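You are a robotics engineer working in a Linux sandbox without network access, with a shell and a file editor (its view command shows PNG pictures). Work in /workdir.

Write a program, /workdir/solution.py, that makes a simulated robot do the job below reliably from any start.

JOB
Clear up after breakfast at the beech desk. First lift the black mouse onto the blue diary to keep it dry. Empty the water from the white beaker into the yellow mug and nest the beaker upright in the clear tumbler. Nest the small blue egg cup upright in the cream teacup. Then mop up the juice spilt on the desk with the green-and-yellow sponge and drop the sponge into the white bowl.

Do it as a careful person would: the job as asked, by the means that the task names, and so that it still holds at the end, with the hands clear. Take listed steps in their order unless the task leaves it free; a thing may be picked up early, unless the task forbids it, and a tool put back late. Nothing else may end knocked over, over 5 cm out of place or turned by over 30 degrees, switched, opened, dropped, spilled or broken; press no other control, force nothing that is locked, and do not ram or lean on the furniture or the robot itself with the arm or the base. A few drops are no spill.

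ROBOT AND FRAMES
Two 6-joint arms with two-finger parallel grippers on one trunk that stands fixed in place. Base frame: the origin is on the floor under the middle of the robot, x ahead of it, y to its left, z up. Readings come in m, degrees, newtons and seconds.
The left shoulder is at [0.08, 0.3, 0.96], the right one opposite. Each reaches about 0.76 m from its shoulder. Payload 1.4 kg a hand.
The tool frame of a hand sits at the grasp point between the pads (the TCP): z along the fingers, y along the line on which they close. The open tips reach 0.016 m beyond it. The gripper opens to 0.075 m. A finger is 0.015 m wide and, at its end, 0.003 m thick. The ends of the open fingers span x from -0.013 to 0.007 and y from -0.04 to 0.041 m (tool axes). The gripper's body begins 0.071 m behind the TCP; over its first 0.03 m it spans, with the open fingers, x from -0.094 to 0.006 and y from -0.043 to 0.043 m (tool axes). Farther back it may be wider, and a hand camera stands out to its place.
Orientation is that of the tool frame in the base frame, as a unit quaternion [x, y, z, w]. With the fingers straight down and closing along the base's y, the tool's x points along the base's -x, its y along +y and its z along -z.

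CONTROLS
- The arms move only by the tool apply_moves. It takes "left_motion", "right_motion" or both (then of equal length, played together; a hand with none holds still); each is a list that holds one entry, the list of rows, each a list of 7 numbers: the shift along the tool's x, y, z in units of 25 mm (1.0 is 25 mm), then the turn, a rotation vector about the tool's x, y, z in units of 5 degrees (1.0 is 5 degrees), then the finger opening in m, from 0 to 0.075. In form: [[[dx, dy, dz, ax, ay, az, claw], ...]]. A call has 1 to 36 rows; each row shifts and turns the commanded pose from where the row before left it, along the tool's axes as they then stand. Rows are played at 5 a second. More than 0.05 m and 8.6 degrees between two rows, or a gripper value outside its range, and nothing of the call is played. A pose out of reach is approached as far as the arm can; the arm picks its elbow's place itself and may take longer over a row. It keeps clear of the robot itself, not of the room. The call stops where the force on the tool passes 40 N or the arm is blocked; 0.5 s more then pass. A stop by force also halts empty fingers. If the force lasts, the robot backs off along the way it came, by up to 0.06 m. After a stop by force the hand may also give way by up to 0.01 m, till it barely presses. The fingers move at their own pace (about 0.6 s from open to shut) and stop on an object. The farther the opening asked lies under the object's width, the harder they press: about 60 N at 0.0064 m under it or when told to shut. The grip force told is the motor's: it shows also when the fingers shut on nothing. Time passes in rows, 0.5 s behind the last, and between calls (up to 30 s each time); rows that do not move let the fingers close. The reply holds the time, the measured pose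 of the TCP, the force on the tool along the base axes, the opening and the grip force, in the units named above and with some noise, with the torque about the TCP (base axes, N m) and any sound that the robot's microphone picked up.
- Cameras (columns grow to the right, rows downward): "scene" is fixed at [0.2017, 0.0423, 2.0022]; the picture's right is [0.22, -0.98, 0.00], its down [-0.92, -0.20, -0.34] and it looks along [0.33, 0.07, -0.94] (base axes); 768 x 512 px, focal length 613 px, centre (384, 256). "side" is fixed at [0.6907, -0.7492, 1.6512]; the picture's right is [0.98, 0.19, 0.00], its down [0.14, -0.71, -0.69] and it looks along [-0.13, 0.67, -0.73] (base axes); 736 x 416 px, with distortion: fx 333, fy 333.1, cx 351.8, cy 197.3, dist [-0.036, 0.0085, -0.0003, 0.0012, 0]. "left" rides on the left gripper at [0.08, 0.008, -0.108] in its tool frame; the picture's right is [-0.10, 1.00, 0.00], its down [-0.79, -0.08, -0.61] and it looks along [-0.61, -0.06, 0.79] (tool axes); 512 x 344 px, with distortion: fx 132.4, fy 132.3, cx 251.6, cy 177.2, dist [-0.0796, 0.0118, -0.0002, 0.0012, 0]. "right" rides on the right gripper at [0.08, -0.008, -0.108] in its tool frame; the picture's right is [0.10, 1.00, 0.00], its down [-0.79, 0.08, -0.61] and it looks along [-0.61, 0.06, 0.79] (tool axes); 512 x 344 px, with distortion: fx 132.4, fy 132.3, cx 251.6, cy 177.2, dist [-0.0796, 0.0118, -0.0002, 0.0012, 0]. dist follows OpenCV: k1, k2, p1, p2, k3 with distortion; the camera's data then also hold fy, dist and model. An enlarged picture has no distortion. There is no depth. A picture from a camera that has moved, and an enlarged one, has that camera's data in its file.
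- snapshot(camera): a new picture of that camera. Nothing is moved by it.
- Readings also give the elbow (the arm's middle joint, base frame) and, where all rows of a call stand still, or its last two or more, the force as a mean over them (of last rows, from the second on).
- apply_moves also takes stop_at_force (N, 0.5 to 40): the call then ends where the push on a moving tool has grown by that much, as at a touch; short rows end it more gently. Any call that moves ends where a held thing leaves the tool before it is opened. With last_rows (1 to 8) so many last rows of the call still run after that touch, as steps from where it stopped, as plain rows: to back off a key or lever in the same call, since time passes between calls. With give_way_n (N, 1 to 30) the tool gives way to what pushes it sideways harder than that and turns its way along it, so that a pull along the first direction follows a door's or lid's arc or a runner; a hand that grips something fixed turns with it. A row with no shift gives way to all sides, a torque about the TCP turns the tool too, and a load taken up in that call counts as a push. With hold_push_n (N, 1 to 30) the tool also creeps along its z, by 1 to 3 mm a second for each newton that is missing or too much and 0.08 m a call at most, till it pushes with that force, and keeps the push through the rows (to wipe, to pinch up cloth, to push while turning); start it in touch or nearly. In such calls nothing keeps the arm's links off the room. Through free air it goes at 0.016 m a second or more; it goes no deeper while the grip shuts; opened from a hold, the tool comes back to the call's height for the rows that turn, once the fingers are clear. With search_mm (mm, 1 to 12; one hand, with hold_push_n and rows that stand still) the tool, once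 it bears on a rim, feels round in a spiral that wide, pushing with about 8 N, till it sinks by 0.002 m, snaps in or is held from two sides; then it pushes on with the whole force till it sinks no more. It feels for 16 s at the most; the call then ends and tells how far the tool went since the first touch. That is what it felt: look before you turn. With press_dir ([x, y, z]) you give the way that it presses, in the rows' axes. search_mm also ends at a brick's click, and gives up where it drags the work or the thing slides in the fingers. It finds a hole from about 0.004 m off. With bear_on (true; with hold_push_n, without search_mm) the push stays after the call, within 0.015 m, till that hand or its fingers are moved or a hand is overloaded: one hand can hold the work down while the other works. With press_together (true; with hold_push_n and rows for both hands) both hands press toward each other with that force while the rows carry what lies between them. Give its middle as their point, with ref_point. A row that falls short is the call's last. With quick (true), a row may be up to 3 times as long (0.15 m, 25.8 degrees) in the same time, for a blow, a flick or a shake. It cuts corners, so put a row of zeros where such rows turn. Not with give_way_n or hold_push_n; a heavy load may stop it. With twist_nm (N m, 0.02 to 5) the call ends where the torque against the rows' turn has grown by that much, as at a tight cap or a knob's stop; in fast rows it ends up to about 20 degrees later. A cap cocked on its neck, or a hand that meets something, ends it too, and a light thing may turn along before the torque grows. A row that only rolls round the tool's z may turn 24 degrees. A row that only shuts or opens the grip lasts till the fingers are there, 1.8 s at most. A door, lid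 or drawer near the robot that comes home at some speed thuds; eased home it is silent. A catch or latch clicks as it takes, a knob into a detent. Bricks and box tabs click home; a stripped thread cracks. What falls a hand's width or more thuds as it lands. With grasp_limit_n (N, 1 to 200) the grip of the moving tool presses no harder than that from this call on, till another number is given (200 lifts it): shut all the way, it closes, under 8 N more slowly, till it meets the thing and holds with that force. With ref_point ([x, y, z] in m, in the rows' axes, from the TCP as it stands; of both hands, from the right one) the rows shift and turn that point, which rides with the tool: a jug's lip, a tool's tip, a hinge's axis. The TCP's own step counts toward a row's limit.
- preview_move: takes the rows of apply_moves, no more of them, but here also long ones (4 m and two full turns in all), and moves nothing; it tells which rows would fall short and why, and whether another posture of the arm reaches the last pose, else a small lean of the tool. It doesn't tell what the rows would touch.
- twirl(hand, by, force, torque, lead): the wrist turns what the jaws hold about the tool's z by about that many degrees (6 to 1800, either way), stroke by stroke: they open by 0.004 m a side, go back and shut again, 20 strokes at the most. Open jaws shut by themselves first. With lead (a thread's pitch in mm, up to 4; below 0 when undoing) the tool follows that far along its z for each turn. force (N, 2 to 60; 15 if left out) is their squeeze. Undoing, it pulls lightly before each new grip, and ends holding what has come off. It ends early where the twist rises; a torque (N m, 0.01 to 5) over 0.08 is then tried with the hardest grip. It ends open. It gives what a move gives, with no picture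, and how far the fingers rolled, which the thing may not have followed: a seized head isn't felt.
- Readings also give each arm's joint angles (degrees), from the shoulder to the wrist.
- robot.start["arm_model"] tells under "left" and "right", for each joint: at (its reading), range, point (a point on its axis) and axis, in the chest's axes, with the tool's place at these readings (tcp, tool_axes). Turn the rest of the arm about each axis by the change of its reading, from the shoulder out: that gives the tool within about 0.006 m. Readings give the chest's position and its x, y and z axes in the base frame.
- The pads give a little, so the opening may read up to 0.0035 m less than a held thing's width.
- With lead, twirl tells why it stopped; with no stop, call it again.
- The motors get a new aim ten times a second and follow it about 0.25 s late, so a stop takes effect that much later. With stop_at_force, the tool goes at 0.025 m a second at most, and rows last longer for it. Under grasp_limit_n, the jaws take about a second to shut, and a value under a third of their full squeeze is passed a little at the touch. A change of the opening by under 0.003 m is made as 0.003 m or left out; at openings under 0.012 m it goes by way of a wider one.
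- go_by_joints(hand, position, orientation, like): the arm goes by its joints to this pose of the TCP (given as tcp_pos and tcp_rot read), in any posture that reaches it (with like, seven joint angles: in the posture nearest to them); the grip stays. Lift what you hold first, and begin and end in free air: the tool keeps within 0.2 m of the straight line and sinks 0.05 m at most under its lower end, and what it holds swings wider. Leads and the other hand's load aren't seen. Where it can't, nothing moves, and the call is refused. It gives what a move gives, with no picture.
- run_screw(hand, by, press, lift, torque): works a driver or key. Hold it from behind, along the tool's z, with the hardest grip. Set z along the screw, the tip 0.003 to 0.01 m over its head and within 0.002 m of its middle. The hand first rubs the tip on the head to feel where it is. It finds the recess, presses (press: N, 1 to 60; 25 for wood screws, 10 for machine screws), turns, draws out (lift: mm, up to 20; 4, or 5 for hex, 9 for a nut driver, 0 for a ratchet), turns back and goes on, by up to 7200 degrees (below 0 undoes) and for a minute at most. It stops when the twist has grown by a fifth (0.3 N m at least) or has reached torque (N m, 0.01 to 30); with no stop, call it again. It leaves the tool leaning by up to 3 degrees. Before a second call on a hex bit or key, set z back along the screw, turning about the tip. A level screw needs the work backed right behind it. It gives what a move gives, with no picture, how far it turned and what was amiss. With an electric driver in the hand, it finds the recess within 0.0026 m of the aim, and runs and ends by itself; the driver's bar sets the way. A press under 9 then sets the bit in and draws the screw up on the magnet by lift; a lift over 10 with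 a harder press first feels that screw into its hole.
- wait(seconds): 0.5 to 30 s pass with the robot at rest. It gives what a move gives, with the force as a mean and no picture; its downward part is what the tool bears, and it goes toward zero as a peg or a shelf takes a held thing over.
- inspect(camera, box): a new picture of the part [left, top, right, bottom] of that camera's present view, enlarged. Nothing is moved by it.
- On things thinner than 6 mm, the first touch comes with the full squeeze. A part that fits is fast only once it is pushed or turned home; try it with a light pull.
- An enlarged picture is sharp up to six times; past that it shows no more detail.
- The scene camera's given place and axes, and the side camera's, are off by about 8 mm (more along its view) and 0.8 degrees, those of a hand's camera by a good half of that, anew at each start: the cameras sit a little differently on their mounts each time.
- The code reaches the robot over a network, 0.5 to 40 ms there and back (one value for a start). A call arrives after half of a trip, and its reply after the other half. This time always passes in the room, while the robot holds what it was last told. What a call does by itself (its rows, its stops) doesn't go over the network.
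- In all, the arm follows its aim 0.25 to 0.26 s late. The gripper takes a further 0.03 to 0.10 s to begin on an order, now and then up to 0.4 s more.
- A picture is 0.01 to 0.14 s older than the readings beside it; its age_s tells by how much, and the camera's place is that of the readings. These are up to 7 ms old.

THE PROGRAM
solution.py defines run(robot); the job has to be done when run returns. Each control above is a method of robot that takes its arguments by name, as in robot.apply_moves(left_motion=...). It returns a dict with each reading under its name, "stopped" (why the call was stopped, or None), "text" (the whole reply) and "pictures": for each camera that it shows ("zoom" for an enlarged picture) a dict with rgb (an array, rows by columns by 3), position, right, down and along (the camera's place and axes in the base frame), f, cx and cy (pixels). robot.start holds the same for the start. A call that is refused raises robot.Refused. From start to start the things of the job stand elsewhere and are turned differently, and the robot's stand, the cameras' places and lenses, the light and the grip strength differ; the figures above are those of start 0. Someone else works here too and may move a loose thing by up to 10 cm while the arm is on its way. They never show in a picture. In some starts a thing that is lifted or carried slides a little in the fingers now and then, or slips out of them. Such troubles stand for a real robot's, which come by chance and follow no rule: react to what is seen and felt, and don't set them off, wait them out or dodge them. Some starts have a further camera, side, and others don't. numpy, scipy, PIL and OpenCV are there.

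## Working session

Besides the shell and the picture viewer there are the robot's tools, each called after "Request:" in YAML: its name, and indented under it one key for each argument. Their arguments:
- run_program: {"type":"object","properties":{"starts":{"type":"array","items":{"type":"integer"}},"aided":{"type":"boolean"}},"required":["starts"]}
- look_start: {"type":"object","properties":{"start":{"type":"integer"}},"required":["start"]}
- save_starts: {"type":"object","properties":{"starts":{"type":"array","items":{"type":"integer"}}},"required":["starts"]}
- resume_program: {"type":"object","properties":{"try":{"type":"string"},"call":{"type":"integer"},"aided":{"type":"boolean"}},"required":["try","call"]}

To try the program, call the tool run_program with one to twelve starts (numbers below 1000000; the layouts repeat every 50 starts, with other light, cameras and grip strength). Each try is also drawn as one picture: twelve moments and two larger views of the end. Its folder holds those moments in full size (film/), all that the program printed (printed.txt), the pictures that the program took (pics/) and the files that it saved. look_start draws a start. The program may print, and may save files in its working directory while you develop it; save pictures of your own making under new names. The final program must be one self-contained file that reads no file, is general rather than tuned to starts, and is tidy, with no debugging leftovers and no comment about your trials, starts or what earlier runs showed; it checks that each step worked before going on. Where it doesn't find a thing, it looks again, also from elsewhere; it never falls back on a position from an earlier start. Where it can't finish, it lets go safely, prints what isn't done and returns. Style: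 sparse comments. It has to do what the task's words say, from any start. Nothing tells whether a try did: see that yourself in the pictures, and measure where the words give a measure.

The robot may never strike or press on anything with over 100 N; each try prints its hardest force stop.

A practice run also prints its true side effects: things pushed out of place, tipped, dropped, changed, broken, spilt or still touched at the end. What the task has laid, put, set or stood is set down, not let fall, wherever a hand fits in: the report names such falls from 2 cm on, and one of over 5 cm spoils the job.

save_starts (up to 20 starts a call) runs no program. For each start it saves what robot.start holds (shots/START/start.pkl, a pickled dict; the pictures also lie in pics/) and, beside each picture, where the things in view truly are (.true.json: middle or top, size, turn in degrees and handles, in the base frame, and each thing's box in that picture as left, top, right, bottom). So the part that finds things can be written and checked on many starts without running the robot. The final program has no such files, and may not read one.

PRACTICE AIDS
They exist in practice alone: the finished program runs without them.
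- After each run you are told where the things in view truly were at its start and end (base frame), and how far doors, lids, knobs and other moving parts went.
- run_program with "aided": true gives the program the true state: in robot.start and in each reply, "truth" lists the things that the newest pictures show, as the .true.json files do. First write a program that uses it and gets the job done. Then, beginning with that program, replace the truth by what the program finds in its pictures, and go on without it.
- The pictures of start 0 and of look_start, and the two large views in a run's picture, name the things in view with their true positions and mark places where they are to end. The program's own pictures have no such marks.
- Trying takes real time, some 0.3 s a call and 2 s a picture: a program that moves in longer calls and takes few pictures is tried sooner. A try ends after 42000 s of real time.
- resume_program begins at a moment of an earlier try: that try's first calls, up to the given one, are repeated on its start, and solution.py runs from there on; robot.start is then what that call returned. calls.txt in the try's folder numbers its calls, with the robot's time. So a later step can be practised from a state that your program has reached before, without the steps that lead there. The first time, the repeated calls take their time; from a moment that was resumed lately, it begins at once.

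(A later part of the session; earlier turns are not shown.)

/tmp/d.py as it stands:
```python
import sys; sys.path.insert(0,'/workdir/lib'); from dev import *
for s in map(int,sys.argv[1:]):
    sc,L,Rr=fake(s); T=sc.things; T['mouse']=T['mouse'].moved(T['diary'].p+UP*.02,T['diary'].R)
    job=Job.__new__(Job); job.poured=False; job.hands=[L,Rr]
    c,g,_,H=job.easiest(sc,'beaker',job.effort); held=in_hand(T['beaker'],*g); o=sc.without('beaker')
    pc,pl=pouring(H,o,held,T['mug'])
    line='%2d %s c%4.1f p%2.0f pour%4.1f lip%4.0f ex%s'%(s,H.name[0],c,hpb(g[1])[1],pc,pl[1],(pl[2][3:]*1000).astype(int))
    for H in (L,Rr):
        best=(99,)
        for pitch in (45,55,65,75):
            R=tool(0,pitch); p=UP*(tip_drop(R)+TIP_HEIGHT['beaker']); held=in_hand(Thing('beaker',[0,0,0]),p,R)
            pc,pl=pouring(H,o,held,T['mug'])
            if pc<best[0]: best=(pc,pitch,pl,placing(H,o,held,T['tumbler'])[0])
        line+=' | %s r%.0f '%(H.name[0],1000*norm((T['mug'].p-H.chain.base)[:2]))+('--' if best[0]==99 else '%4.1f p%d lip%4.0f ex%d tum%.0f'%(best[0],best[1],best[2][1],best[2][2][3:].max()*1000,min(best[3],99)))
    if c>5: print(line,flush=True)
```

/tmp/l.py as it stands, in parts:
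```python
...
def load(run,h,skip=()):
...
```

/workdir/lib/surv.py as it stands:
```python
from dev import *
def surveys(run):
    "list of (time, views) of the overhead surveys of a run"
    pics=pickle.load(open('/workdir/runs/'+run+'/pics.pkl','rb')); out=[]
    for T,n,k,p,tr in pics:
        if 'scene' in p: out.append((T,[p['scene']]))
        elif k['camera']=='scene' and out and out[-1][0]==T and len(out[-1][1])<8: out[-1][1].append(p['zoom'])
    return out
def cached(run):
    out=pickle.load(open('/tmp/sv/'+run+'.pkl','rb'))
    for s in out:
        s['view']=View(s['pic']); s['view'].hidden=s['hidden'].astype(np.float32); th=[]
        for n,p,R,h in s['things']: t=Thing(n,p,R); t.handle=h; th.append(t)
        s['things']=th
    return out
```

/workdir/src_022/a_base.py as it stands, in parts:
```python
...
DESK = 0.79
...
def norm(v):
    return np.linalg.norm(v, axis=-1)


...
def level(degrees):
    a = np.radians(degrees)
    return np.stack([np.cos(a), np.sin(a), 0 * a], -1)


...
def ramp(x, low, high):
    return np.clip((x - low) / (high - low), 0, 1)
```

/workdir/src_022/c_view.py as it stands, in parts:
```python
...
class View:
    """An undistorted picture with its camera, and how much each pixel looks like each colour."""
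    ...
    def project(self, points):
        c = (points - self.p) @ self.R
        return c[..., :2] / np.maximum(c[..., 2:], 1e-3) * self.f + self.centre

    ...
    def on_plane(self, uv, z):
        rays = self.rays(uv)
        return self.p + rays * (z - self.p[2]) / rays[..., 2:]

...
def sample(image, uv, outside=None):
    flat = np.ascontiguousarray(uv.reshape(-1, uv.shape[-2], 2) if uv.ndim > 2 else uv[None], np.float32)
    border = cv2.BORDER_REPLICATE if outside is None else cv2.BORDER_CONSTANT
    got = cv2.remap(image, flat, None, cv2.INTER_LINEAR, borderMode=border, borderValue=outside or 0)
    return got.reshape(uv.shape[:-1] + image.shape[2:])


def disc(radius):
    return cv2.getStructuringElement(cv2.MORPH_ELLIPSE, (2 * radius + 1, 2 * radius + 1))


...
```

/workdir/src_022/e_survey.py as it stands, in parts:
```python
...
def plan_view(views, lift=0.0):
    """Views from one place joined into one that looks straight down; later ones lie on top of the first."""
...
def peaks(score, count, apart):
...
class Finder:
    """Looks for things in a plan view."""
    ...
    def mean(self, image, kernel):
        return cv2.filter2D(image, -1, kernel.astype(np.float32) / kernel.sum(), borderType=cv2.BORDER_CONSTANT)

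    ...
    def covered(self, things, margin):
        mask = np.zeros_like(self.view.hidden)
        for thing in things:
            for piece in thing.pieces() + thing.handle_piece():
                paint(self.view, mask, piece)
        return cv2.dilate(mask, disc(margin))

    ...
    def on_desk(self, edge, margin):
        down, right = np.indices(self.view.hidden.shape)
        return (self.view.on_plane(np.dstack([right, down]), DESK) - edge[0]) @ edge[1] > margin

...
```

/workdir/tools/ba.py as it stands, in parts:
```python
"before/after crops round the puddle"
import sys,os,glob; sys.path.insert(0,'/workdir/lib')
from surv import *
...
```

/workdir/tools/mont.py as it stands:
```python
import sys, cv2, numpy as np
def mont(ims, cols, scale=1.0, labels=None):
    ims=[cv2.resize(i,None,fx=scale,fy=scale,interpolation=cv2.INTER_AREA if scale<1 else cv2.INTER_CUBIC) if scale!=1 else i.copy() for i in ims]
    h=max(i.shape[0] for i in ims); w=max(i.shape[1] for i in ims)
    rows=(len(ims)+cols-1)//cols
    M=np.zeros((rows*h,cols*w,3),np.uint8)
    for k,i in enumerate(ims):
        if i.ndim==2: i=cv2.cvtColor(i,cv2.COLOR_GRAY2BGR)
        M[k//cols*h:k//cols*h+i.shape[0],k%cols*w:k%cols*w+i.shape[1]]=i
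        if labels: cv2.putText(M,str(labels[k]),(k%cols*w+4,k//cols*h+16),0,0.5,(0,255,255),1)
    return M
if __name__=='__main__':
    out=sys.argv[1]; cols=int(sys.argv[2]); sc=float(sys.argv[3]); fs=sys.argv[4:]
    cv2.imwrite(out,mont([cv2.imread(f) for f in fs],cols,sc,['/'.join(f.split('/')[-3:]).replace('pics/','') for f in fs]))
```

View /workdir/view/a.png

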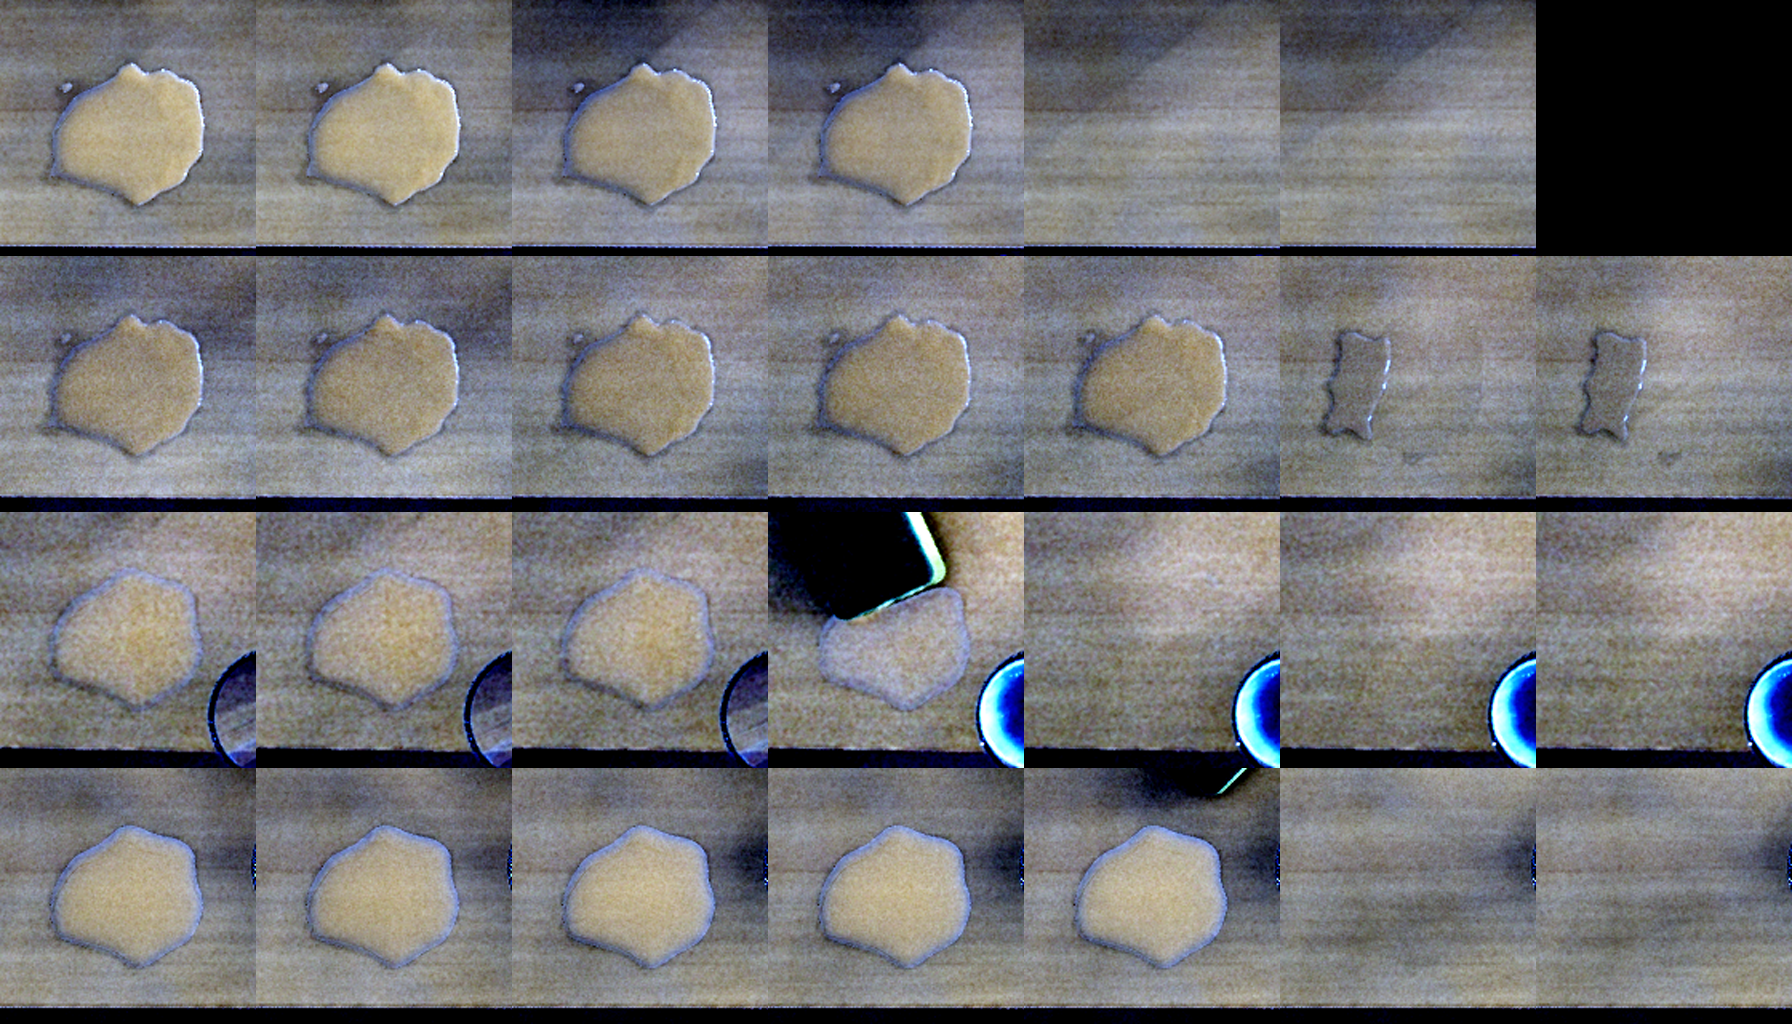

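```bash
cd /workdir; export OMP_NUM_THREADS=1; ls shots/3; sed -n 1,60p lib/dev.py; cat lib/truth.py; python3 - <<'E'
import json,glob
d=json.load(open(glob.glob('/workdir/shots/33/pics/*scene*.true.json')[0]))
print([ (x['name'] if isinstance(x,dict) else x) for x in (d if isinstance(d,list) else d.get('things',d))])
E
```

```text
pics
start.pkl
import glob,sys,pickle,types
sys.path.insert(0,'/workdir/tools')
def source(): return ''.join(open(f).read() for f in sorted(glob.glob('/workdir/src/*.py')))
open('/tmp/built_%d.py'%__import__('os').getpid(),'w').write(source())
exec(compile(source(),'/tmp/built_%d.py'%__import__('os').getpid(),'exec'))
from mont import mont
np.set_printoptions(precision=3,suppress=True,linewidth=200)
TN={'computer mouse':'mouse','tape water cup':'beaker','cereal bowl':'bowl'}
def true_things(lst):
    out={}
    for t in lst:
        n=TN.get(t['name'],t['name'])
        if n not in PIECES: continue
        c=np.array(t['centre']); yaw=t.get('yaw',0)
        if n=='mouse': yaw+=90
        if n in('mug','teacup'): c=c-level(float(yaw))*{'mug':0.019,'teacup':0.0128}[n]
        if n=='diary': yaw=yaw+2
        if n=='sponge':
            k=np.array(t['corners']); e=max([k[1]-k[0],k[2]-k[1]],key=lambda v:np.hypot(*v[:2])); yaw=bearing(e); c=k.mean(0)
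        out[n]=Thing(n,[c[0],c[1],t['foot_top_z'][0] if 'foot_top_z' in t else DESK],about(2,yaw))
        if 'handles' in t: out[n].handle=bearing(np.array(t['handles'][0])-c)
    return out
def start_truth(s):
    import json
    out={}
    for c in ['right','left','side','scene']:
        try: out.update(true_things(json.load(open(f'/workdir/shots/{s}/pics/000_{c}.true.json'))['things']))
        except FileNotFoundError: pass
    return out
def draw(view,things,scale=1,img=None,col=(255,0,255)):
    if img is None: img=cv2.resize(np.clip(view.rgb*1.2,0,255).astype(np.uint8)[...,::-1],None,fx=scale,fy=scale,interpolation=cv2.INTER_CUBIC)
    for t in things:
        P,n=outline(view,t)
        for u in view.project(P):
            if view.within(u): cv2.circle(img,tuple(np.round(((u+.5)*scale-.5)*4).astype(int)),3,col,-1,shift=2)
    return img
def fake(s):
    "scene + hands from a saved start (truth for things, start snapshot for clutter)"
    st=pickle.load(open(f'/workdir/shots/{s}/start.pkl','rb')); T=start_truth(s)
    sc=Scene(); sc.things=T; v=plan_view([View(st['pictures']['scene'])]); F=Finder(v)
    found=[t for t in (F.find(n,[],0,None) for n in ('mug','teacup','mouse','beaker','sponge')) if t and norm(t.p-T[t.name].p)<0.05]
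    v.p=v.p+np.median([T[t.name].p-t.p for t in found],0)
    sc.view=v; sc.edge=F.front_edge(); sc.clutter=F.clutter([t.moved() for t in T.values()],(sc.edge[0]+[0.19,0,0],sc.edge[1]))
    O=Offsets(); rb=types.SimpleNamespace(start=st)
    return sc,Hand(rb,'left',O),Hand(rb,'right',O)
def hpb(R):
    h=np.degrees(np.arctan2(-R[0,1],R[1,1])); L=about(2,-h)@R@DOWN; return h,np.degrees(np.arctan2(-L[0,2],L[0,0])),np.degrees(np.arcsin(R[2,1]))
import json,numpy as np
NAMES={'computer mouse':'mouse','tape water cup':'beaker','egg cup':'eggcup','cereal bowl':'bowl'}
def truth(s):
    seen={}
    for c in ['scene','side','left','right']:
        try: t=json.load(open(f'/workdir/shots/{s}/pics/000_{c}.true.json'))
        except: continue
        for th in t['things']: seen.setdefault(NAMES.get(th['name'],th['name']),th)
    return seen
['computer mouse', 'diary', 'tape water cup', 'mug', 'tumbler', 'egg cup', 'teacup', 'sponge', 'cereal bowl', 'audio lead', 'keyboard minus key', 'keyboard plus key', 'keyboard key y', 'keyboard right key', 'keyboard key x', 'keyboard space key']
```

```bash
cd /workdir; export OMP_NUM_THREADS=1; cat > /tmp/t.py <<'E'
import sys,os,glob; sys.path.insert(0,'/workdir/lib')
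from dev import *
ims=[]
for s in range(40):
    st=pickle.load(open(f'/workdir/shots/{s}/start.pkl','rb')); v=plan_view([View(st['pictures']['scene'])])
    u=np.round(v.project(np.array([0.55,0.32,DESK]))).astype(int); im=v.raw[u[1]-100:u[1]+100,u[0]-125:u[0]+125]
    like=v.like['wood'][u[1]-100:u[1]+100,u[0]-125:u[0]+125]>.5
    m=np.median(im[like],0); im=np.clip(128+np.log((im+4)/(m+4))*420,0,255).astype(np.uint8)[...,::-1].copy(); cv2.putText(im,str(s),(3,15),0,0.6,(0,255,255),2); ims.append(im)
cv2.imwrite('view/a.png',np.vstack([np.hstack(ims[i:i+8]) for i in range(0,40,8)]))
E
python3 /tmp/t.py
```

```text
(no output)
```

View /workdir/view/a.png

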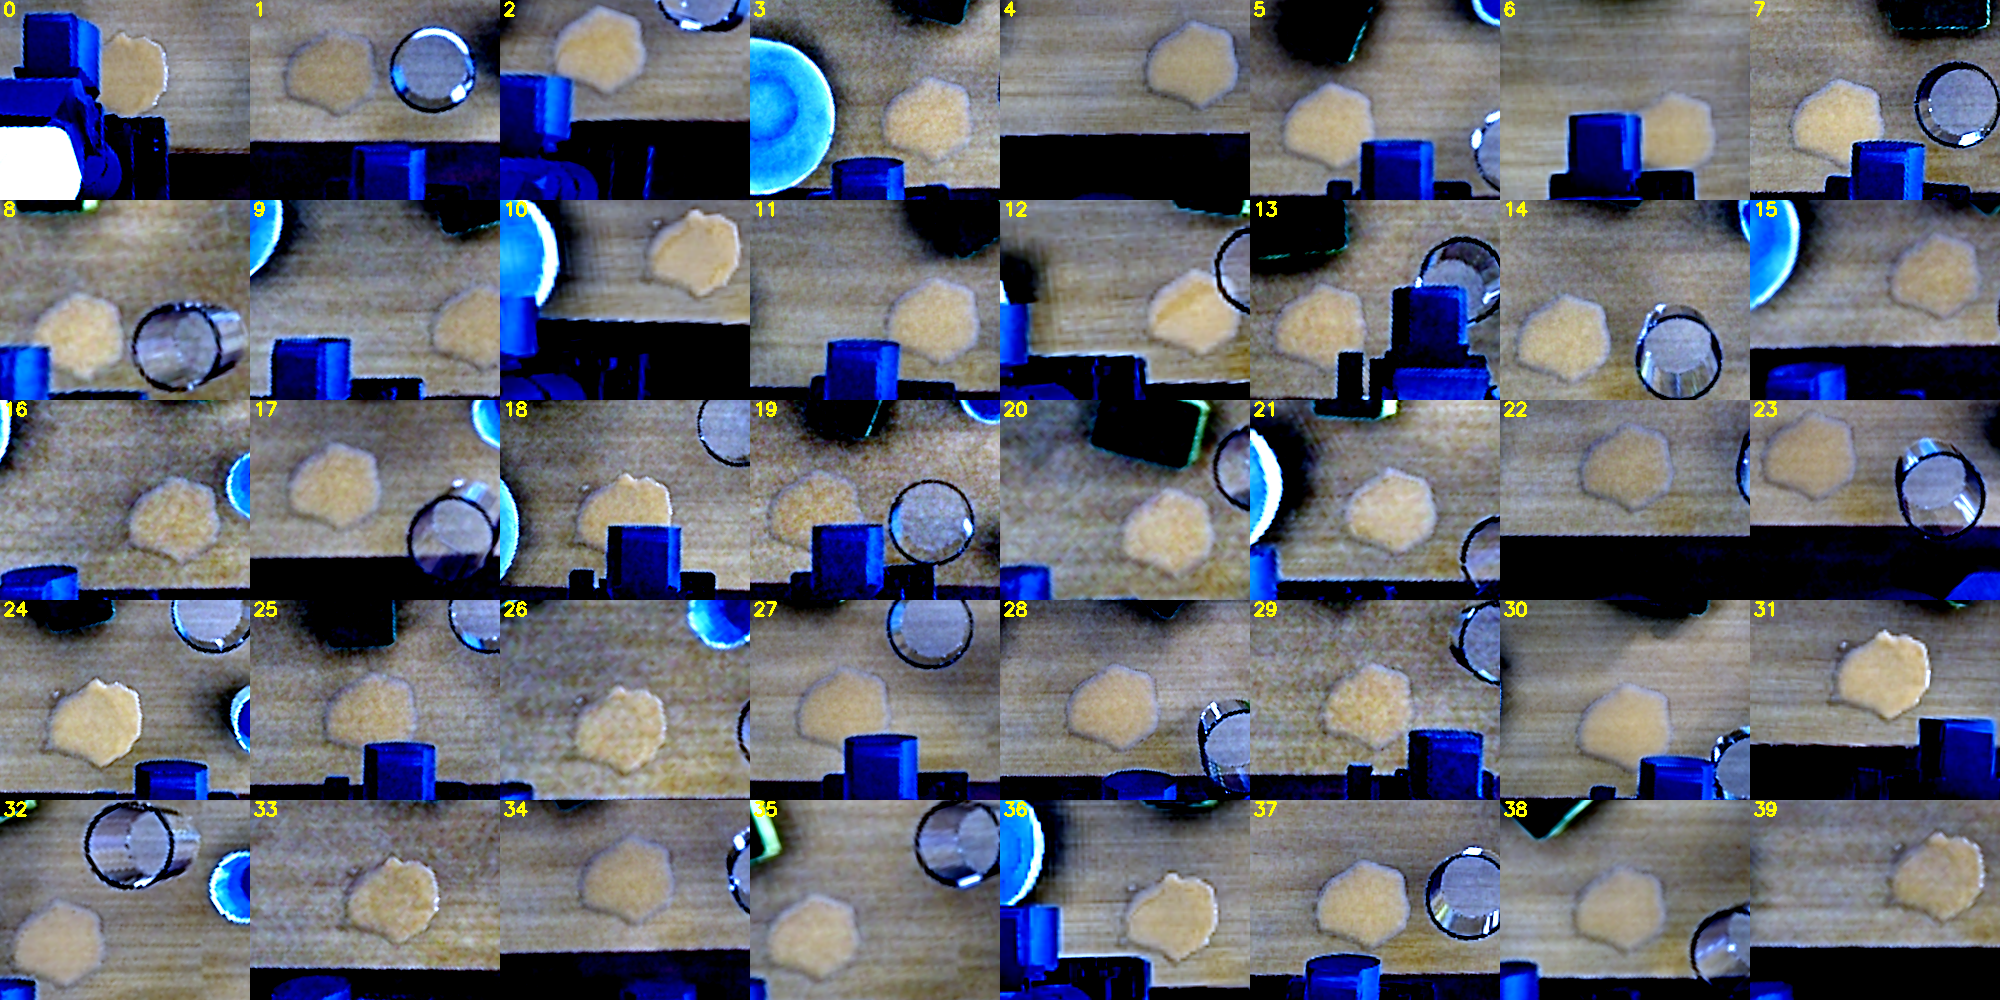

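```bash
cd /workdir; export OMP_NUM_THREADS=1; cat > /tmp/prep.py <<'E'
"compact arrays for the juice detector"
import sys,os,glob; sys.path.insert(0,'/workdir/lib')
from surv import *
C=pickle.load(open('/tmp/centres.pkl','rb')); os.makedirs('/tmp/j',exist_ok=True)
for run in C:
    out=[]
    for s in cached(run):
        f=Finder(s['view']); v=f.view
        bare=(v.like["wood"]>0.3)&(f.covered(s['things'],3)<0.5)&f.on_desk(s['edge'],0.002)
        bare=cv2.morphologyEx((bare&(v.hidden<0.5)).astype(np.uint8),cv2.MORPH_CLOSE,disc(1))
        out.append(dict(T=s['T'],after=s['after'],raw=v.raw.astype(np.float16),bare=bare,u=v.project(C[run]),x0=v.on_plane(np.array([0,0.]),DESK)))
    pickle.dump(out,open('/tmp/j/%s.pkl'%run,'wb'))
E
python3 /tmp/prep.py; cat > /tmp/t.py <<'E'
import sys,os,glob; sys.path.insert(0,'/workdir/lib')
from dev import *
for f in sorted(glob.glob('/tmp/j/*.pkl')):
    s=pickle.load(open(f,'rb'))[0]; L=np.log(s['raw'].astype(np.float32)+4); y,x=np.indices(s['bare'].shape); r=np.hypot(x-s['u'][0],y-s['u'][1]); b=s['bare']>0
    d=L[b&(r<35)].mean(0)-L[b&(r>55)&(r<68)].mean(0)
    print(os.path.basename(f),d,'R/B %.3f R/G %.3f G/B %.3f'%(d[0]-d[2],d[0]-d[1],d[1]-d[2]), np.exp(L[b&(r>55)&(r<68)].mean(0)).round())
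E
python3 /tmp/t.py
```

```text
017_start1.pkl [ 0.006 -0.011 -0.058] R/B 0.064 R/G 0.017 G/B 0.048 [135.  99.  65.]
017_start10.pkl [0.112 0.081 0.014] R/B 0.098 R/G 0.030 G/B 0.067 [120.  85.  54.]
017_start17.pkl [0.115 0.092 0.035] R/B 0.080 R/G 0.023 G/B 0.057 [106.  77.  53.]
017_start2.pkl [0.132 0.102 0.029] R/B 0.103 R/G 0.030 G/B 0.073 [133.  93.  59.]
017_start23.pkl [ 0.033  0.011 -0.042] R/B 0.074 R/G 0.022 G/B 0.052 [143. 100.  62.]
017_start39.pkl [0.076 0.052 0.005] R/B 0.071 R/G 0.024 G/B 0.047 [122.  87.  55.]
017_start4.pkl [0.086 0.068 0.01 ] R/B 0.076 R/G 0.018 G/B 0.058 [110.  82.  54.]
017_start7.pkl [0.117 0.092 0.029] R/B 0.088 R/G 0.025 G/B 0.063 [104.  82.  55.]
020_start0.pkl [ 0.045  0.02  -0.049] R/B 0.094 R/G 0.025 G/B 0.069 [134.  96.  60.]
020_start14.pkl [0.104 0.083 0.028] R/B 0.075 R/G 0.020 G/B 0.055 [103.  82.  57.]
020_start15.pkl [0.099 0.071 0.009] R/B 0.090 R/G 0.027 G/B 0.063 [112.  81.  51.]
020_start18.pkl [ 0.085  0.058 -0.009] R/B 0.093 R/G 0.026 G/B 0.067 [111.  80.  52.]
020_start22.pkl [ 0.043  0.023 -0.03 ] R/B 0.073 R/G 0.020 G/B 0.053 [124.  90.  58.]
020_start24.pkl [0.124 0.096 0.024] R/B 0.099 R/G 0.027 G/B 0.072 [126.  84.  50.]
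020_start26.pkl [ 0.069  0.047 -0.003] R/B 0.072 R/G 0.022 G/B 0.050 [116.  81.  47.]
020_start6.pkl [0.111 0.084 0.022] R/B 0.089 R/G 0.027 G/B 0.062 [114.  83.  55.]
021_start58.pkl [0.082 0.061 0.003] R/B 0.080 R/G 0.022 G/B 0.058 [114.  82.  52.]
021_start61.pkl [0.172 0.151 0.085] R/B 0.088 R/G 0.022 G/B 0.066 [107.  75.  49.]
021_start63.pkl [ 0.067  0.047 -0.001] R/B 0.068 R/G 0.020 G/B 0.048 [117.  82.  51.]
021_start66.pkl [0.081 0.061 0.029] R/B 0.052 R/G 0.020 G/B 0.032 [123.  87.  52.]
021_start69.pkl [0.067 0.048 0.011] R/B 0.056 R/G 0.019 G/B 0.036 [98. 73. 48.]
021_start70.pkl [ 0.077  0.052 -0.001] R/B 0.078 R/G 0.025 G/B 0.053 [114.  87.  56.]
021_start71.pkl [0.095 0.075 0.029] R/B 0.065 R/G 0.019 G/B 0.046 [111.  80.  51.]
021_start75.pkl [0.074 0.057 0.008] R/B 0.066 R/G 0.017 G/B 0.050 [131.  89.  53.]
022_start127.pkl [ 0.05   0.028 -0.025] R/B 0.075 R/G 0.021 G/B 0.054 [120.  85.  53.]
022_start128.pkl [ 0.058  0.038 -0.009] R/B 0.066 R/G 0.020 G/B 0.046 [120.  83.  50.]
022_start129.pkl [0.083 0.062 0.017] R/B 0.066 R/G 0.021 G/B 0.045 [115.  83.  50.]
022_start130.pkl [0.09  0.069 0.024] R/B 0.067 R/G 0.021 G/B 0.046 [111.  80.  52.]
022_start131.pkl [ 0.028 -0.002 -0.072] R/B 0.101 R/G 0.030 G/B 0.070 [115.  82.  51.]
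022_start132.pkl [ 0.029  0.009 -0.044] R/B 0.073 R/G 0.020 G/B 0.053 [129.  90.  56.]
022_start133.pkl [ 0.054  0.024 -0.045] R/B 0.099 R/G 0.030 G/B 0.069 [121.  82.  50.]
022_start134.pkl [ 0.079  0.059 -0.003] R/B 0.082 R/G 0.020 G/B 0.062 [133.  96.  60.]
```

```bash
cd /workdir; export OMP_NUM_THREADS=1; cat > /tmp/t.py <<'E'
import sys,os,glob; sys.path.insert(0,'/workdir/lib')
from dev import *
def shrink(a): return cv2.resize(a.astype(np.float32),None,fx=.5,fy=.5,interpolation=cv2.INTER_AREA)
def scoreA(raw,bare,sig,k,R0,sr):
    inner=shrink(cv2.erode(bare,disc(3)))
    t=shrink(np.log((raw[...,0]+4)/(raw[...,2]+4)))
    w=cv2.GaussianBlur(inner,(0,0),sig); t=cv2.GaussianBlur(t*inner,(0,0),sig)/(w+1e-4)
    dy,dx=np.gradient(t); m=np.sqrt(dx*dx+dy*dy+k*k)/(inner+1e-6)
    y,x=np.mgrid[-35:36,-35:36].astype(np.float32)*2; r=np.hypot(x,y)+1e-6; ring=np.exp(-.5*((r-R0)/sr)**2); ring/=ring.sum()
    f=lambda a,kk: cv2.filter2D(a,-1,kk.astype(np.float32),borderType=cv2.BORDER_CONSTANT)
    return -(f(dx/m,ring*x/r)+f(dy/m,ring*y/r))
def scoreB(raw,bare,k,r1,r2,r3,n=8):
    inner=shrink(cv2.erode(bare,disc(3)))
    t=shrink(np.log((raw[...,0]+4)/(raw[...,2]+4)))*inner
    y,x=np.mgrid[-35:36,-35:36].astype(np.float32)*2; r=np.hypot(x,y)+1e-6; a=(np.arctan2(y,x)/2/np.pi*n).__floordiv__(1)%n
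    f=lambda a,kk: cv2.filter2D(a,-1,(kk/kk.sum()).astype(np.float32),borderType=cv2.BORDER_CONSTANT)
    s=0
    for i in range(n):
        ki,ko=(a==i)&(r>r1-16)&(r<r1),(a==i)&(r>r2)&(r<r3); wi,wo=f(inner,ki),f(inner,ko)
        s=s+np.clip((f(t,ki)/(wi+1e-3)-f(t,ko)/(wo+1e-3))/k,-1,1)*ramp(np.minimum(wi,wo),0.1,0.4)/n
    return s
V={'A2':lambda r,b:scoreA(r,b,2,0.003,38,4),'A3':lambda r,b:scoreA(r,b,3,0.003,38,4),'A2k':lambda r,b:scoreA(r,b,2,0.006,38,3),'B':lambda r,b:scoreB(r,b,0.05,38,42,56),'B12':lambda r,b:scoreB(r,b,0.05,36,42,54,12)}
res={k:[] for k in V}
for f in sorted(glob.glob('/tmp/j/*.pkl')):
    S=pickle.load(open(f,'rb')); line=os.path.basename(f)[:-4]
    for k,fn in V.items():
        tr,fa,off=[],[],[]
        for s in (S[0],S[2],S[-1]):
            sc=fn(s['raw'].astype(np.float32),s['bare']); y,x=np.indices(sc.shape)*2; near=np.hypot(x-s['u'][0],y-s['u'][1])
            fa.append(sc[near>(60 if not s['after'] else -1)].max())
            if not s['after']:
                i=np.argmax(sc*(near<30)); tr.append(sc.ravel()[i]); off.append(near.ravel()[i])
        res[k].append((min(tr),max(fa),max(off)))
        line+=' | %.2f %.2f %2.0f'%res[k][-1]
    print(line,flush=True)
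for k in V: a=np.array(res[k]); print(k,a[:,0].min(),a[:,1].max(),(a[:,0]/a[:,1]).min())
E
python3 /tmp/t.py
```

```text
017_start1 | 0.61 0.60  5 | 0.71 0.61  5 | 0.66 0.54  5 | 0.92 0.73  2 | 0.99 0.74  2
017_start10 | 0.76 0.57  5 | 0.87 0.55  5 | 0.78 0.49  5 | 1.00 0.68 11 | 1.00 0.66  9
017_start17 | 0.62 0.63  3 | 0.70 0.64  5 | 0.65 0.52  3 | 0.97 0.73  5 | 1.00 0.71  5
017_start2 | 0.63 0.57  4 | 0.75 0.57  4 | 0.69 0.46  4 | 0.99 0.69  8 | 1.00 0.66  8
017_start23 | 0.66 0.66  3 | 0.76 0.65  3 | 0.70 0.59  3 | 0.97 0.79  5 | 1.00 0.80  5
017_start39 | 0.70 0.56  5 | 0.81 0.59  5 | 0.73 0.49  5 | 1.00 0.70  6 | 1.00 0.70  4
017_start4 | 0.61 0.62  1 | 0.71 0.65  1 | 0.67 0.56  3 | 0.94 0.80  4 | 1.00 0.79  4
017_start7 | 0.62 0.61  1 | 0.74 0.63  1 | 0.68 0.54  2 | 0.99 0.79  4 | 1.00 0.79  7
020_start0 | 0.76 0.64  4 | 0.87 0.67  4 | 0.79 0.58  4 | 1.00 0.88  8 | 1.00 0.83  8
020_start14 | 0.61 0.61  4 | 0.70 0.61  4 | 0.68 0.53  1 | 0.98 0.75  2 | 1.00 0.75  2
020_start15 | 0.64 0.58  1 | 0.76 0.60  1 | 0.69 0.51  1 | 1.00 0.69  4 | 1.00 0.72  3
020_start18 | 0.78 0.61  6 | 0.88 0.60  6 | 0.79 0.52  6 | 1.00 0.80  8 | 1.00 0.76  6
020_start22 | 0.62 0.61  1 | 0.72 0.63  1 | 0.67 0.55  1 | 0.93 0.72  3 | 1.00 0.76  3
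020_start24 | 0.79 0.68  6 | 0.88 0.70  6 | 0.80 0.62  6 | 1.00 0.80  8 | 1.00 0.84  7
020_start26 | 0.69 0.59  4 | 0.81 0.60  4 | 0.71 0.50  4 | 1.00 0.75  5 | 1.00 0.77  2
020_start6 | 0.65 0.66  1 | 0.76 0.70  1 | 0.70 0.58  1 | 1.00 0.87  4 | 1.00 0.84  5
021_start58 | 0.62 0.69  1 | 0.72 0.70  1 | 0.68 0.57  1 | 0.97 0.82  2 | 1.00 0.81  5
021_start61 | 0.60 0.65  0 | 0.72 0.67  0 | 0.67 0.55  0 | 0.99 0.85  5 | 1.00 0.84  5
021_start63 | 0.58 0.61  3 | 0.69 0.66  3 | 0.63 0.54  3 | 0.92 0.98  4 | 0.98 0.89  6
021_start66 | 0.60 0.60  1 | 0.67 0.62  1 | 0.65 0.53  1 | 0.75 0.71  4 | 0.85 0.73  4
021_start69 | 0.53 0.60  2 | 0.60 0.60  2 | 0.55 0.50  1 | 0.70 0.79  5 | 0.81 0.71  3
021_start70 | 0.60 0.64  1 | 0.72 0.65  1 | 0.67 0.58  1 | 0.97 0.89  4 | 1.00 0.83  3
021_start71 | 0.56 0.65  2 | 0.65 0.69  2 | 0.61 0.57  2 | 0.86 0.83  3 | 0.93 0.83  6
021_start75 | 0.60 0.61  1 | 0.70 0.63  1 | 0.66 0.56  1 | 0.89 0.76  3 | 0.98 0.77  3
022_start127 | 0.63 0.61  2 | 0.73 0.62  2 | 0.69 0.50  2 | 0.97 0.68  3 | 1.00 0.72  3
022_start128 | 0.55 0.58  4 | 0.66 0.60  4 | 0.59 0.48  6 | 0.91 0.66  8 | 0.97 0.66  8
022_start129 | 0.38 0.65 13 | 0.41 0.66 11 | 0.36 0.55  9 | 0.62 0.75  5 | 0.59 0.73  5
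022_start130 | 0.59 0.59  2 | 0.69 0.58  1 | 0.63 0.46  1 | 0.89 0.66  3 | 0.94 0.65  5
022_start131 | 0.79 0.63  5 | 0.88 0.66  5 | 0.80 0.57  5 | 1.00 0.80  9 | 1.00 0.80  7
022_start132 | 0.62 0.65  3 | 0.73 0.67  3 | 0.67 0.64  3 | 0.94 0.88  7 | 0.99 0.83  7
022_start133 | 0.79 0.63  5 | 0.88 0.63  5 | 0.79 0.56  5 | 1.00 0.80  8 | 1.00 0.78  6
022_start134 | 0.65 0.59  2 | 0.75 0.61  3 | 0.69 0.53  0 | 0.95 0.72  2 | 1.00 0.72  4
A2 0.37763968110084534 0.694606363773346 0.5801700069767912
A3 0.4074980318546295 0.7022567391395569 0.6193528535627669
A2k 0.3550156354904175 0.643220067024231 0.6504483769187994
B 0.6177345514297485 0.976190447807312 0.8217304039264696
B12 0.5879291892051697 0.8934828042984009 0.8094245403840588
```

```bash
cd /workdir; export OMP_NUM_THREADS=1; cat > /tmp/t2.py <<'E'
import sys,os,glob; sys.path.insert(0,'/workdir/lib')
from dev import *
ims=[]
for run in ('021_start63','022_start133'):
    s=pickle.load(open('/tmp/j/%s.pkl'%run,'rb'))[0]; raw=s['raw'].astype(np.float32); b=s['bare']>0
    t=cv2.GaussianBlur(np.log((raw[...,0]+4)/(raw[...,2]+4)),(0,0),1.5); l=cv2.GaussianBlur(np.log(raw[...,1]+4),(0,0),0.8)
    ims+=[(np.clip(128+(t-np.median(t[b]))*900,0,255)*b)[100:470],(np.clip(128+(l-cv2.medianBlur((l*40).astype(np.uint8),41)/40)*700,0,255)*b)[100:470]]
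cv2.imwrite('view/a.png',np.vstack(ims).astype(np.uint8))
E
python3 /tmp/t2.py
```

```text
(no output)
```

View /workdir/view/a.png

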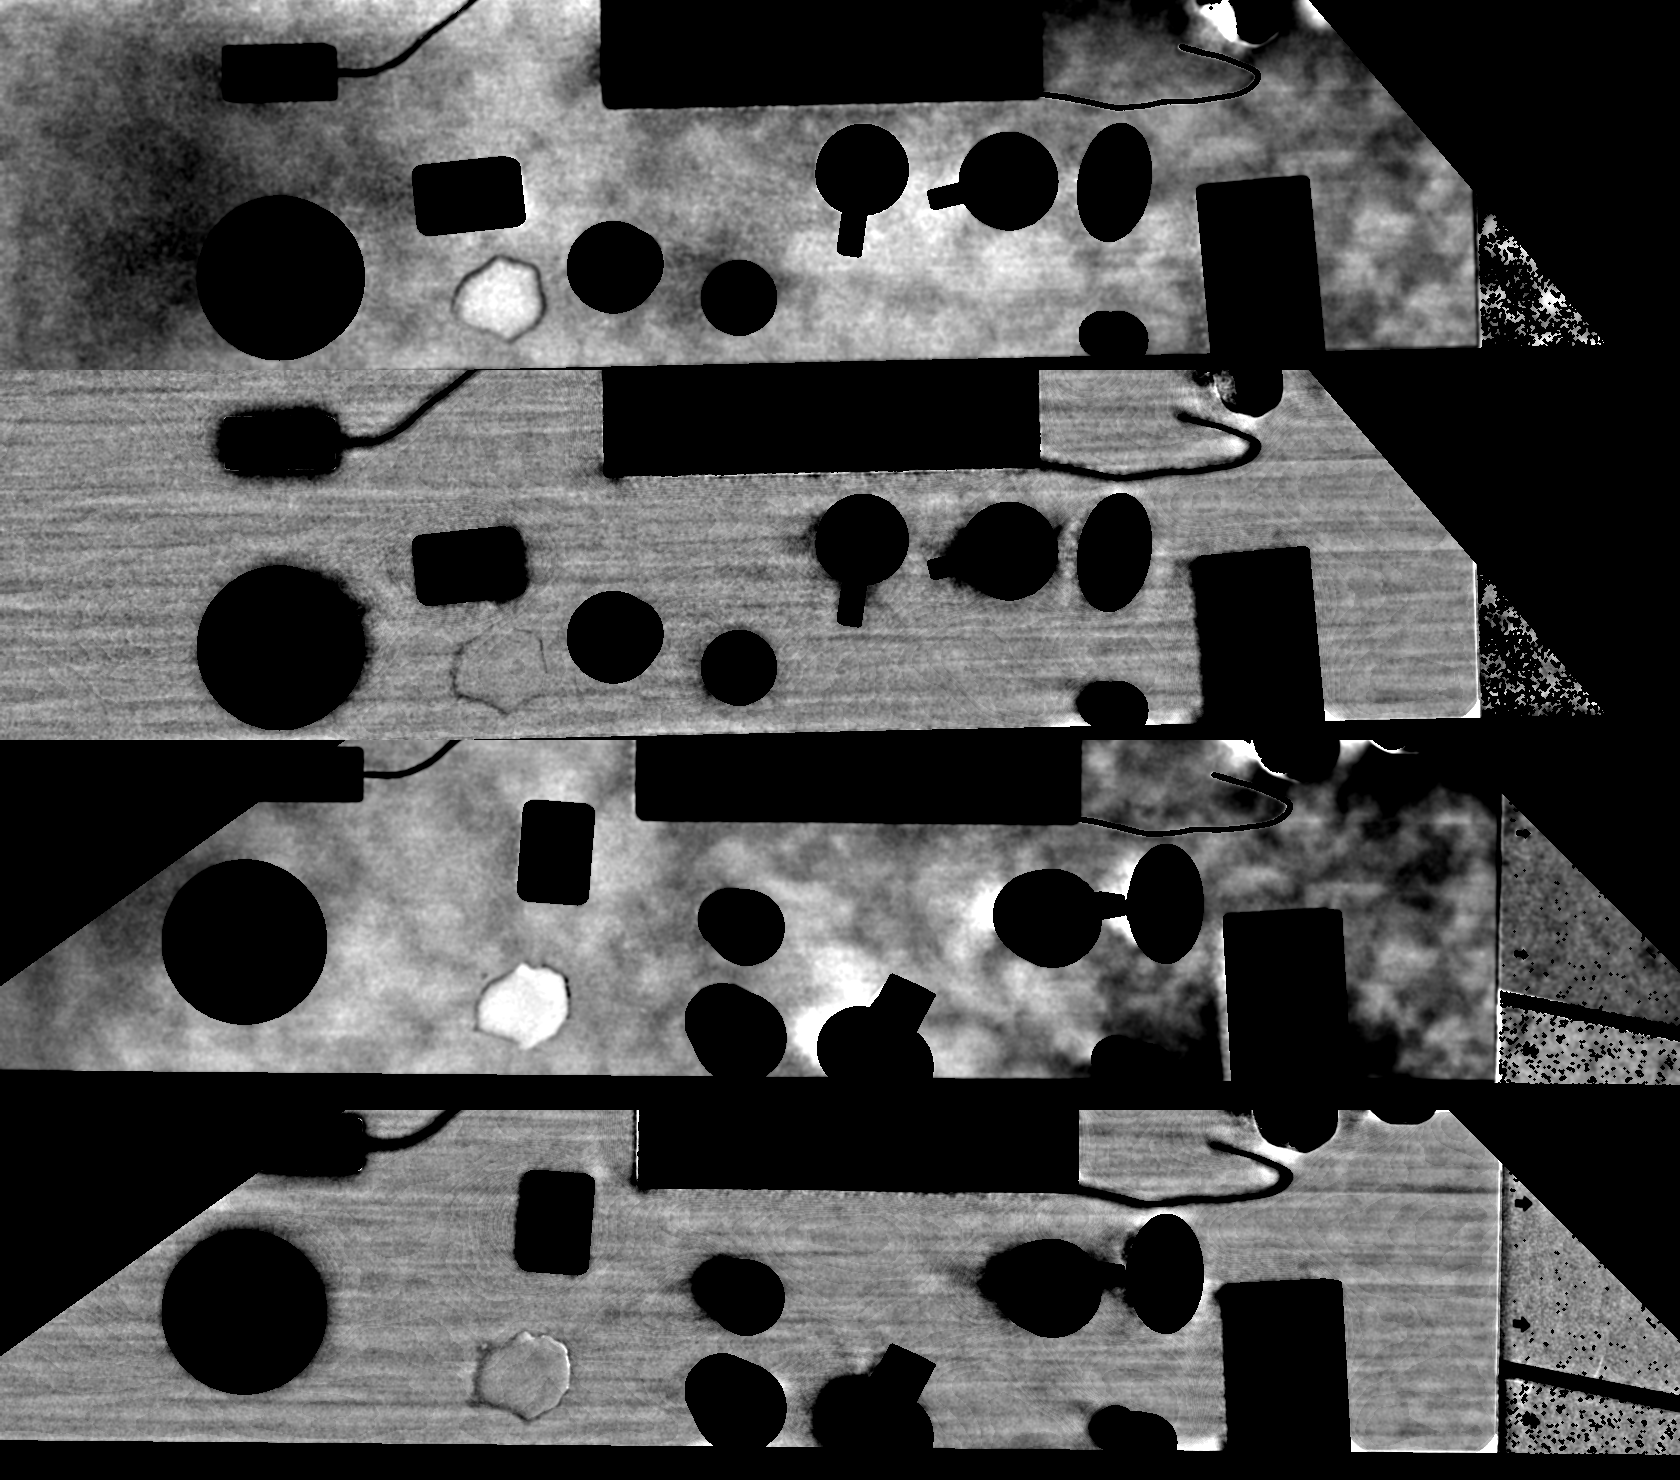

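```bash
cd /workdir; export OMP_NUM_THREADS=1; cat > /tmp/t.py <<'E'
import sys,os,glob; sys.path.insert(0,'/workdir/lib')
from dev import *
def shrink(a): return cv2.resize(a.astype(np.float32),None,fx=.5,fy=.5,interpolation=cv2.INTER_AREA)
f=lambda a,kk: cv2.filter2D(a,-1,(kk/kk.sum()).astype(np.float32),borderType=cv2.BORDER_CONSTANT)
def cands(raw,bare):
    inner=cv2.erode(bare,disc(3)).astype(np.float32)
    rgb=cv2.GaussianBlur(raw,(0,0),.7); tint=cv2.GaussianBlur(np.log((rgb[...,0]+4)/(rgb[...,2]+4)),(0,0),1.2)
    y,x=np.mgrid[-30:31,-30:31].astype(np.float32)*2; r=np.hypot(x,y)
    sm,w=shrink(tint*inner),shrink(inner)
    a,b=(f(sm,k)/(f(w,k)+1e-3) for k in (r<36,(r>44)&(r<58)))
    sc=(a-b)*ramp(f(w,r<36),.3,.6)*ramp(f(w,(r>44)&(r<58)),.2,.4); out=[]
    for val,at in peaks(sc,12,20):
        c=np.array(at)*2+.5; sp=c+level(np.arange(0,360,6.))[:,None,:2]*np.arange(24,60.)[:,None]
        t,s=sample(tint,sp),sample(inner,sp,0)>.9
        fall=(t[:,:-5]-t[:,5:])*(s[:,:-5]&s[:,5:])
        fall2=(t[:,:-4]-t[:,4:])*(s[:,:-4]&s[:,4:]); fall2=(fall2+np.roll(fall2,1,0))/2
        fall3=fall.max(1)-np.maximum(np.median(fall,1),0)
        out.append((c,val,[ramp(fall.max(1),.03,.06).mean(),ramp(fall.max(1),.04,.07).mean(),ramp(fall2.max(1),.025,.05).mean(),ramp(fall3,.03,.06).mean()]))
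    return out
R=[]
for fn in sorted(glob.glob('/tmp/j/*.pkl')):
    S=pickle.load(open(fn,'rb')); tr,fa,rk=[],[],[]
    for s in S:
        c=cands(s['raw'].astype(np.float32),s['bare']); near=[norm(k[0]-s['u'])<(25) and not s['after'] for k in c]
        fa.append(np.max([k[2] for k,n in zip(c,near) if s['after'] or norm(k[0]-s['u'])>50],0))
        if not s['after']: tr.append(np.max([k[2] for k,n in zip(c,near) if n]+[[0]*4],0)); rk.append(near.index(True) if any(near) else -1)
    print(os.path.basename(fn)[:-4],np.round(tr[0],2),np.round(np.min(tr,0),2),np.round(np.max(fa,0),2),rk,flush=True)
E
python3 /tmp/t.py
```

```text
017_start1 [0.92 0.85 0.91 0.88] [0.92 0.85 0.91 0.88] [0.59 0.54 0.59 0.57] [3, 2, 3, 2, 2, 2]
017_start10 [0.99 0.99 0.99 0.99] [0. 0. 0. 0.] [0.65 0.6  0.65 0.41] [2, 2, 2, 2, 2, 2, 2, 2, -1]
017_start17 [0.93 0.84 0.92 0.86] [0.87 0.79 0.87 0.8 ] [0.22 0.13 0.2  0.14] [0, 0, 0, 0, 0, 0]
017_start2 [0.94 0.87 0.93 0.89] [0. 0. 0. 0.] [0.46 0.4  0.46 0.33] [2, 2, 2, 2, 2, 2, -1]
017_start23 [0.99 0.93 0.98 0.95] [0. 0. 0. 0.] [0.42 0.34 0.4  0.32] [2, 2, 2, 2, 2, 2, 2, 2, -1]
017_start39 [0.99 0.96 0.99 0.97] [0. 0. 0. 0.] [0.21 0.19 0.23 0.2 ] [0, 0, 0, 0, 0, -1]
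017_start4 [1.   0.98 0.99 0.98] [1.   0.98 0.99 0.97] [0.39 0.33 0.39 0.33] [2, 2, 2, 2, 2]
017_start7 [1. 1. 1. 1.] [1.   0.99 1.   0.99] [0.61 0.56 0.63 0.51] [1, 1, 1, 1, 1]
020_start0 [0.99 0.98 1.   0.98] [0. 0. 0. 0.] [0.59 0.42 0.58 0.42] [2, 2, 2, 2, -1]
020_start14 [1.   0.99 1.   0.99] [0. 0. 0. 0.] [0.37 0.29 0.37 0.27] [1, 1, 1, 1, 1, -1]
020_start15 [0.97 0.92 0.96 0.91] [0. 0. 0. 0.] [0.28 0.2  0.28 0.23] [1, 1, 1, 1, 1, -1]
020_start18 [0.98 0.96 0.98 0.95] [0. 0. 0. 0.] [0.53 0.44 0.49 0.42] [2, 2, 2, 2, 2, -1]
020_start22 [0.98 0.94 0.98 0.94] [0.98 0.94 0.98 0.94] [0.36 0.26 0.34 0.27] [2, 2, 3, 2, 3]
020_start24 [1.   0.98 1.   0.98] [0.99 0.97 0.99 0.96] [0.73 0.71 0.77 0.65] [3, 3, 3, 3]
020_start26 [1.   0.99 1.   1.  ] [0.95 0.89 0.96 0.88] [0.63 0.44 0.57 0.5 ] [0, 0, 0, 1, 1, 1]
020_start6 [0.99 0.96 0.98 0.97] [0.99 0.95 0.98 0.97] [0.49 0.48 0.49 0.46] [3, 3, 2, 2, 2, 3]
021_start58 [1.   0.98 1.   0.98] [1.   0.98 1.   0.98] [0.67 0.64 0.7  0.6 ] [2, 2, 3, 2]
021_start61 [1.   0.99 1.   0.99] [1.   0.99 1.   0.99] [0.47 0.43 0.46 0.37] [2, 2, 2, 2, 2, 2]
021_start63 [0.98 0.94 0.99 0.94] [0.98 0.94 0.98 0.93] [0.7  0.57 0.68 0.54] [5, 4, 3, 5, 4]
021_start66 [0.96 0.9  0.95 0.94] [0.93 0.87 0.93 0.91] [0.57 0.43 0.51 0.48] [6, 4, 7, 6, 8]
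021_start69 [0.83 0.74 0.83 0.81] [0.83 0.74 0.83 0.81] [0.32 0.29 0.3  0.29] [1, 1, 1, 1]
021_start70 [1.   1.   1.   0.99] [1.   1.   1.   0.98] [0.61 0.55 0.61 0.45] [3, 3, 3, 3, 3]
021_start71 [0.81 0.75 0.81 0.76] [0.81 0.75 0.81 0.76] [0.57 0.57 0.58 0.47] [2, 2, 3, 3, 3]
021_start75 [1.   0.97 0.99 0.97] [0.98 0.92 0.97 0.95] [0.46 0.43 0.46 0.44] [7, 4, 4, 4, 4, 3]
022_start127 [0.97 0.92 0.98 0.92] [0.96 0.9  0.95 0.91] [0.54 0.42 0.47 0.48] [1, 1, 1, 1]
022_start128 [0.99 0.95 0.99 0.93] [0. 0. 0. 0.] [0.27 0.12 0.22 0.13] [0, 0, 0, 0, -1]
022_start129 [0.93 0.85 0.92 0.9 ] [0.52 0.45 0.53 0.47] [0.24 0.2  0.24 0.22] [0, 0, 1, 1, 1]
022_start130 [0.89 0.83 0.89 0.85] [0. 0. 0. 0.] [0.44 0.3  0.36 0.37] [0, 0, 0, 0, 0, -1]
022_start131 [0.99 0.97 0.99 0.96] [0. 0. 0. 0.] [0.44 0.38 0.46 0.39] [2, 2, 2, 3, 2, -1]
022_start132 [0.95 0.9  0.95 0.92] [0.95 0.9  0.95 0.91] [0.84 0.83 0.84 0.77] [4, 3, 3, 3, 3, 3]
022_start133 [0.99 0.97 0.98 0.98] [0.98 0.96 0.98 0.95] [0.46 0.45 0.45 0.41] [2, 2, 2, 2, 2]
022_start134 [0.96 0.91 0.97 0.91] [0.94 0.88 0.93 0.88] [0.56 0.49 0.58 0.52] [4, 3, 2, 2]
```

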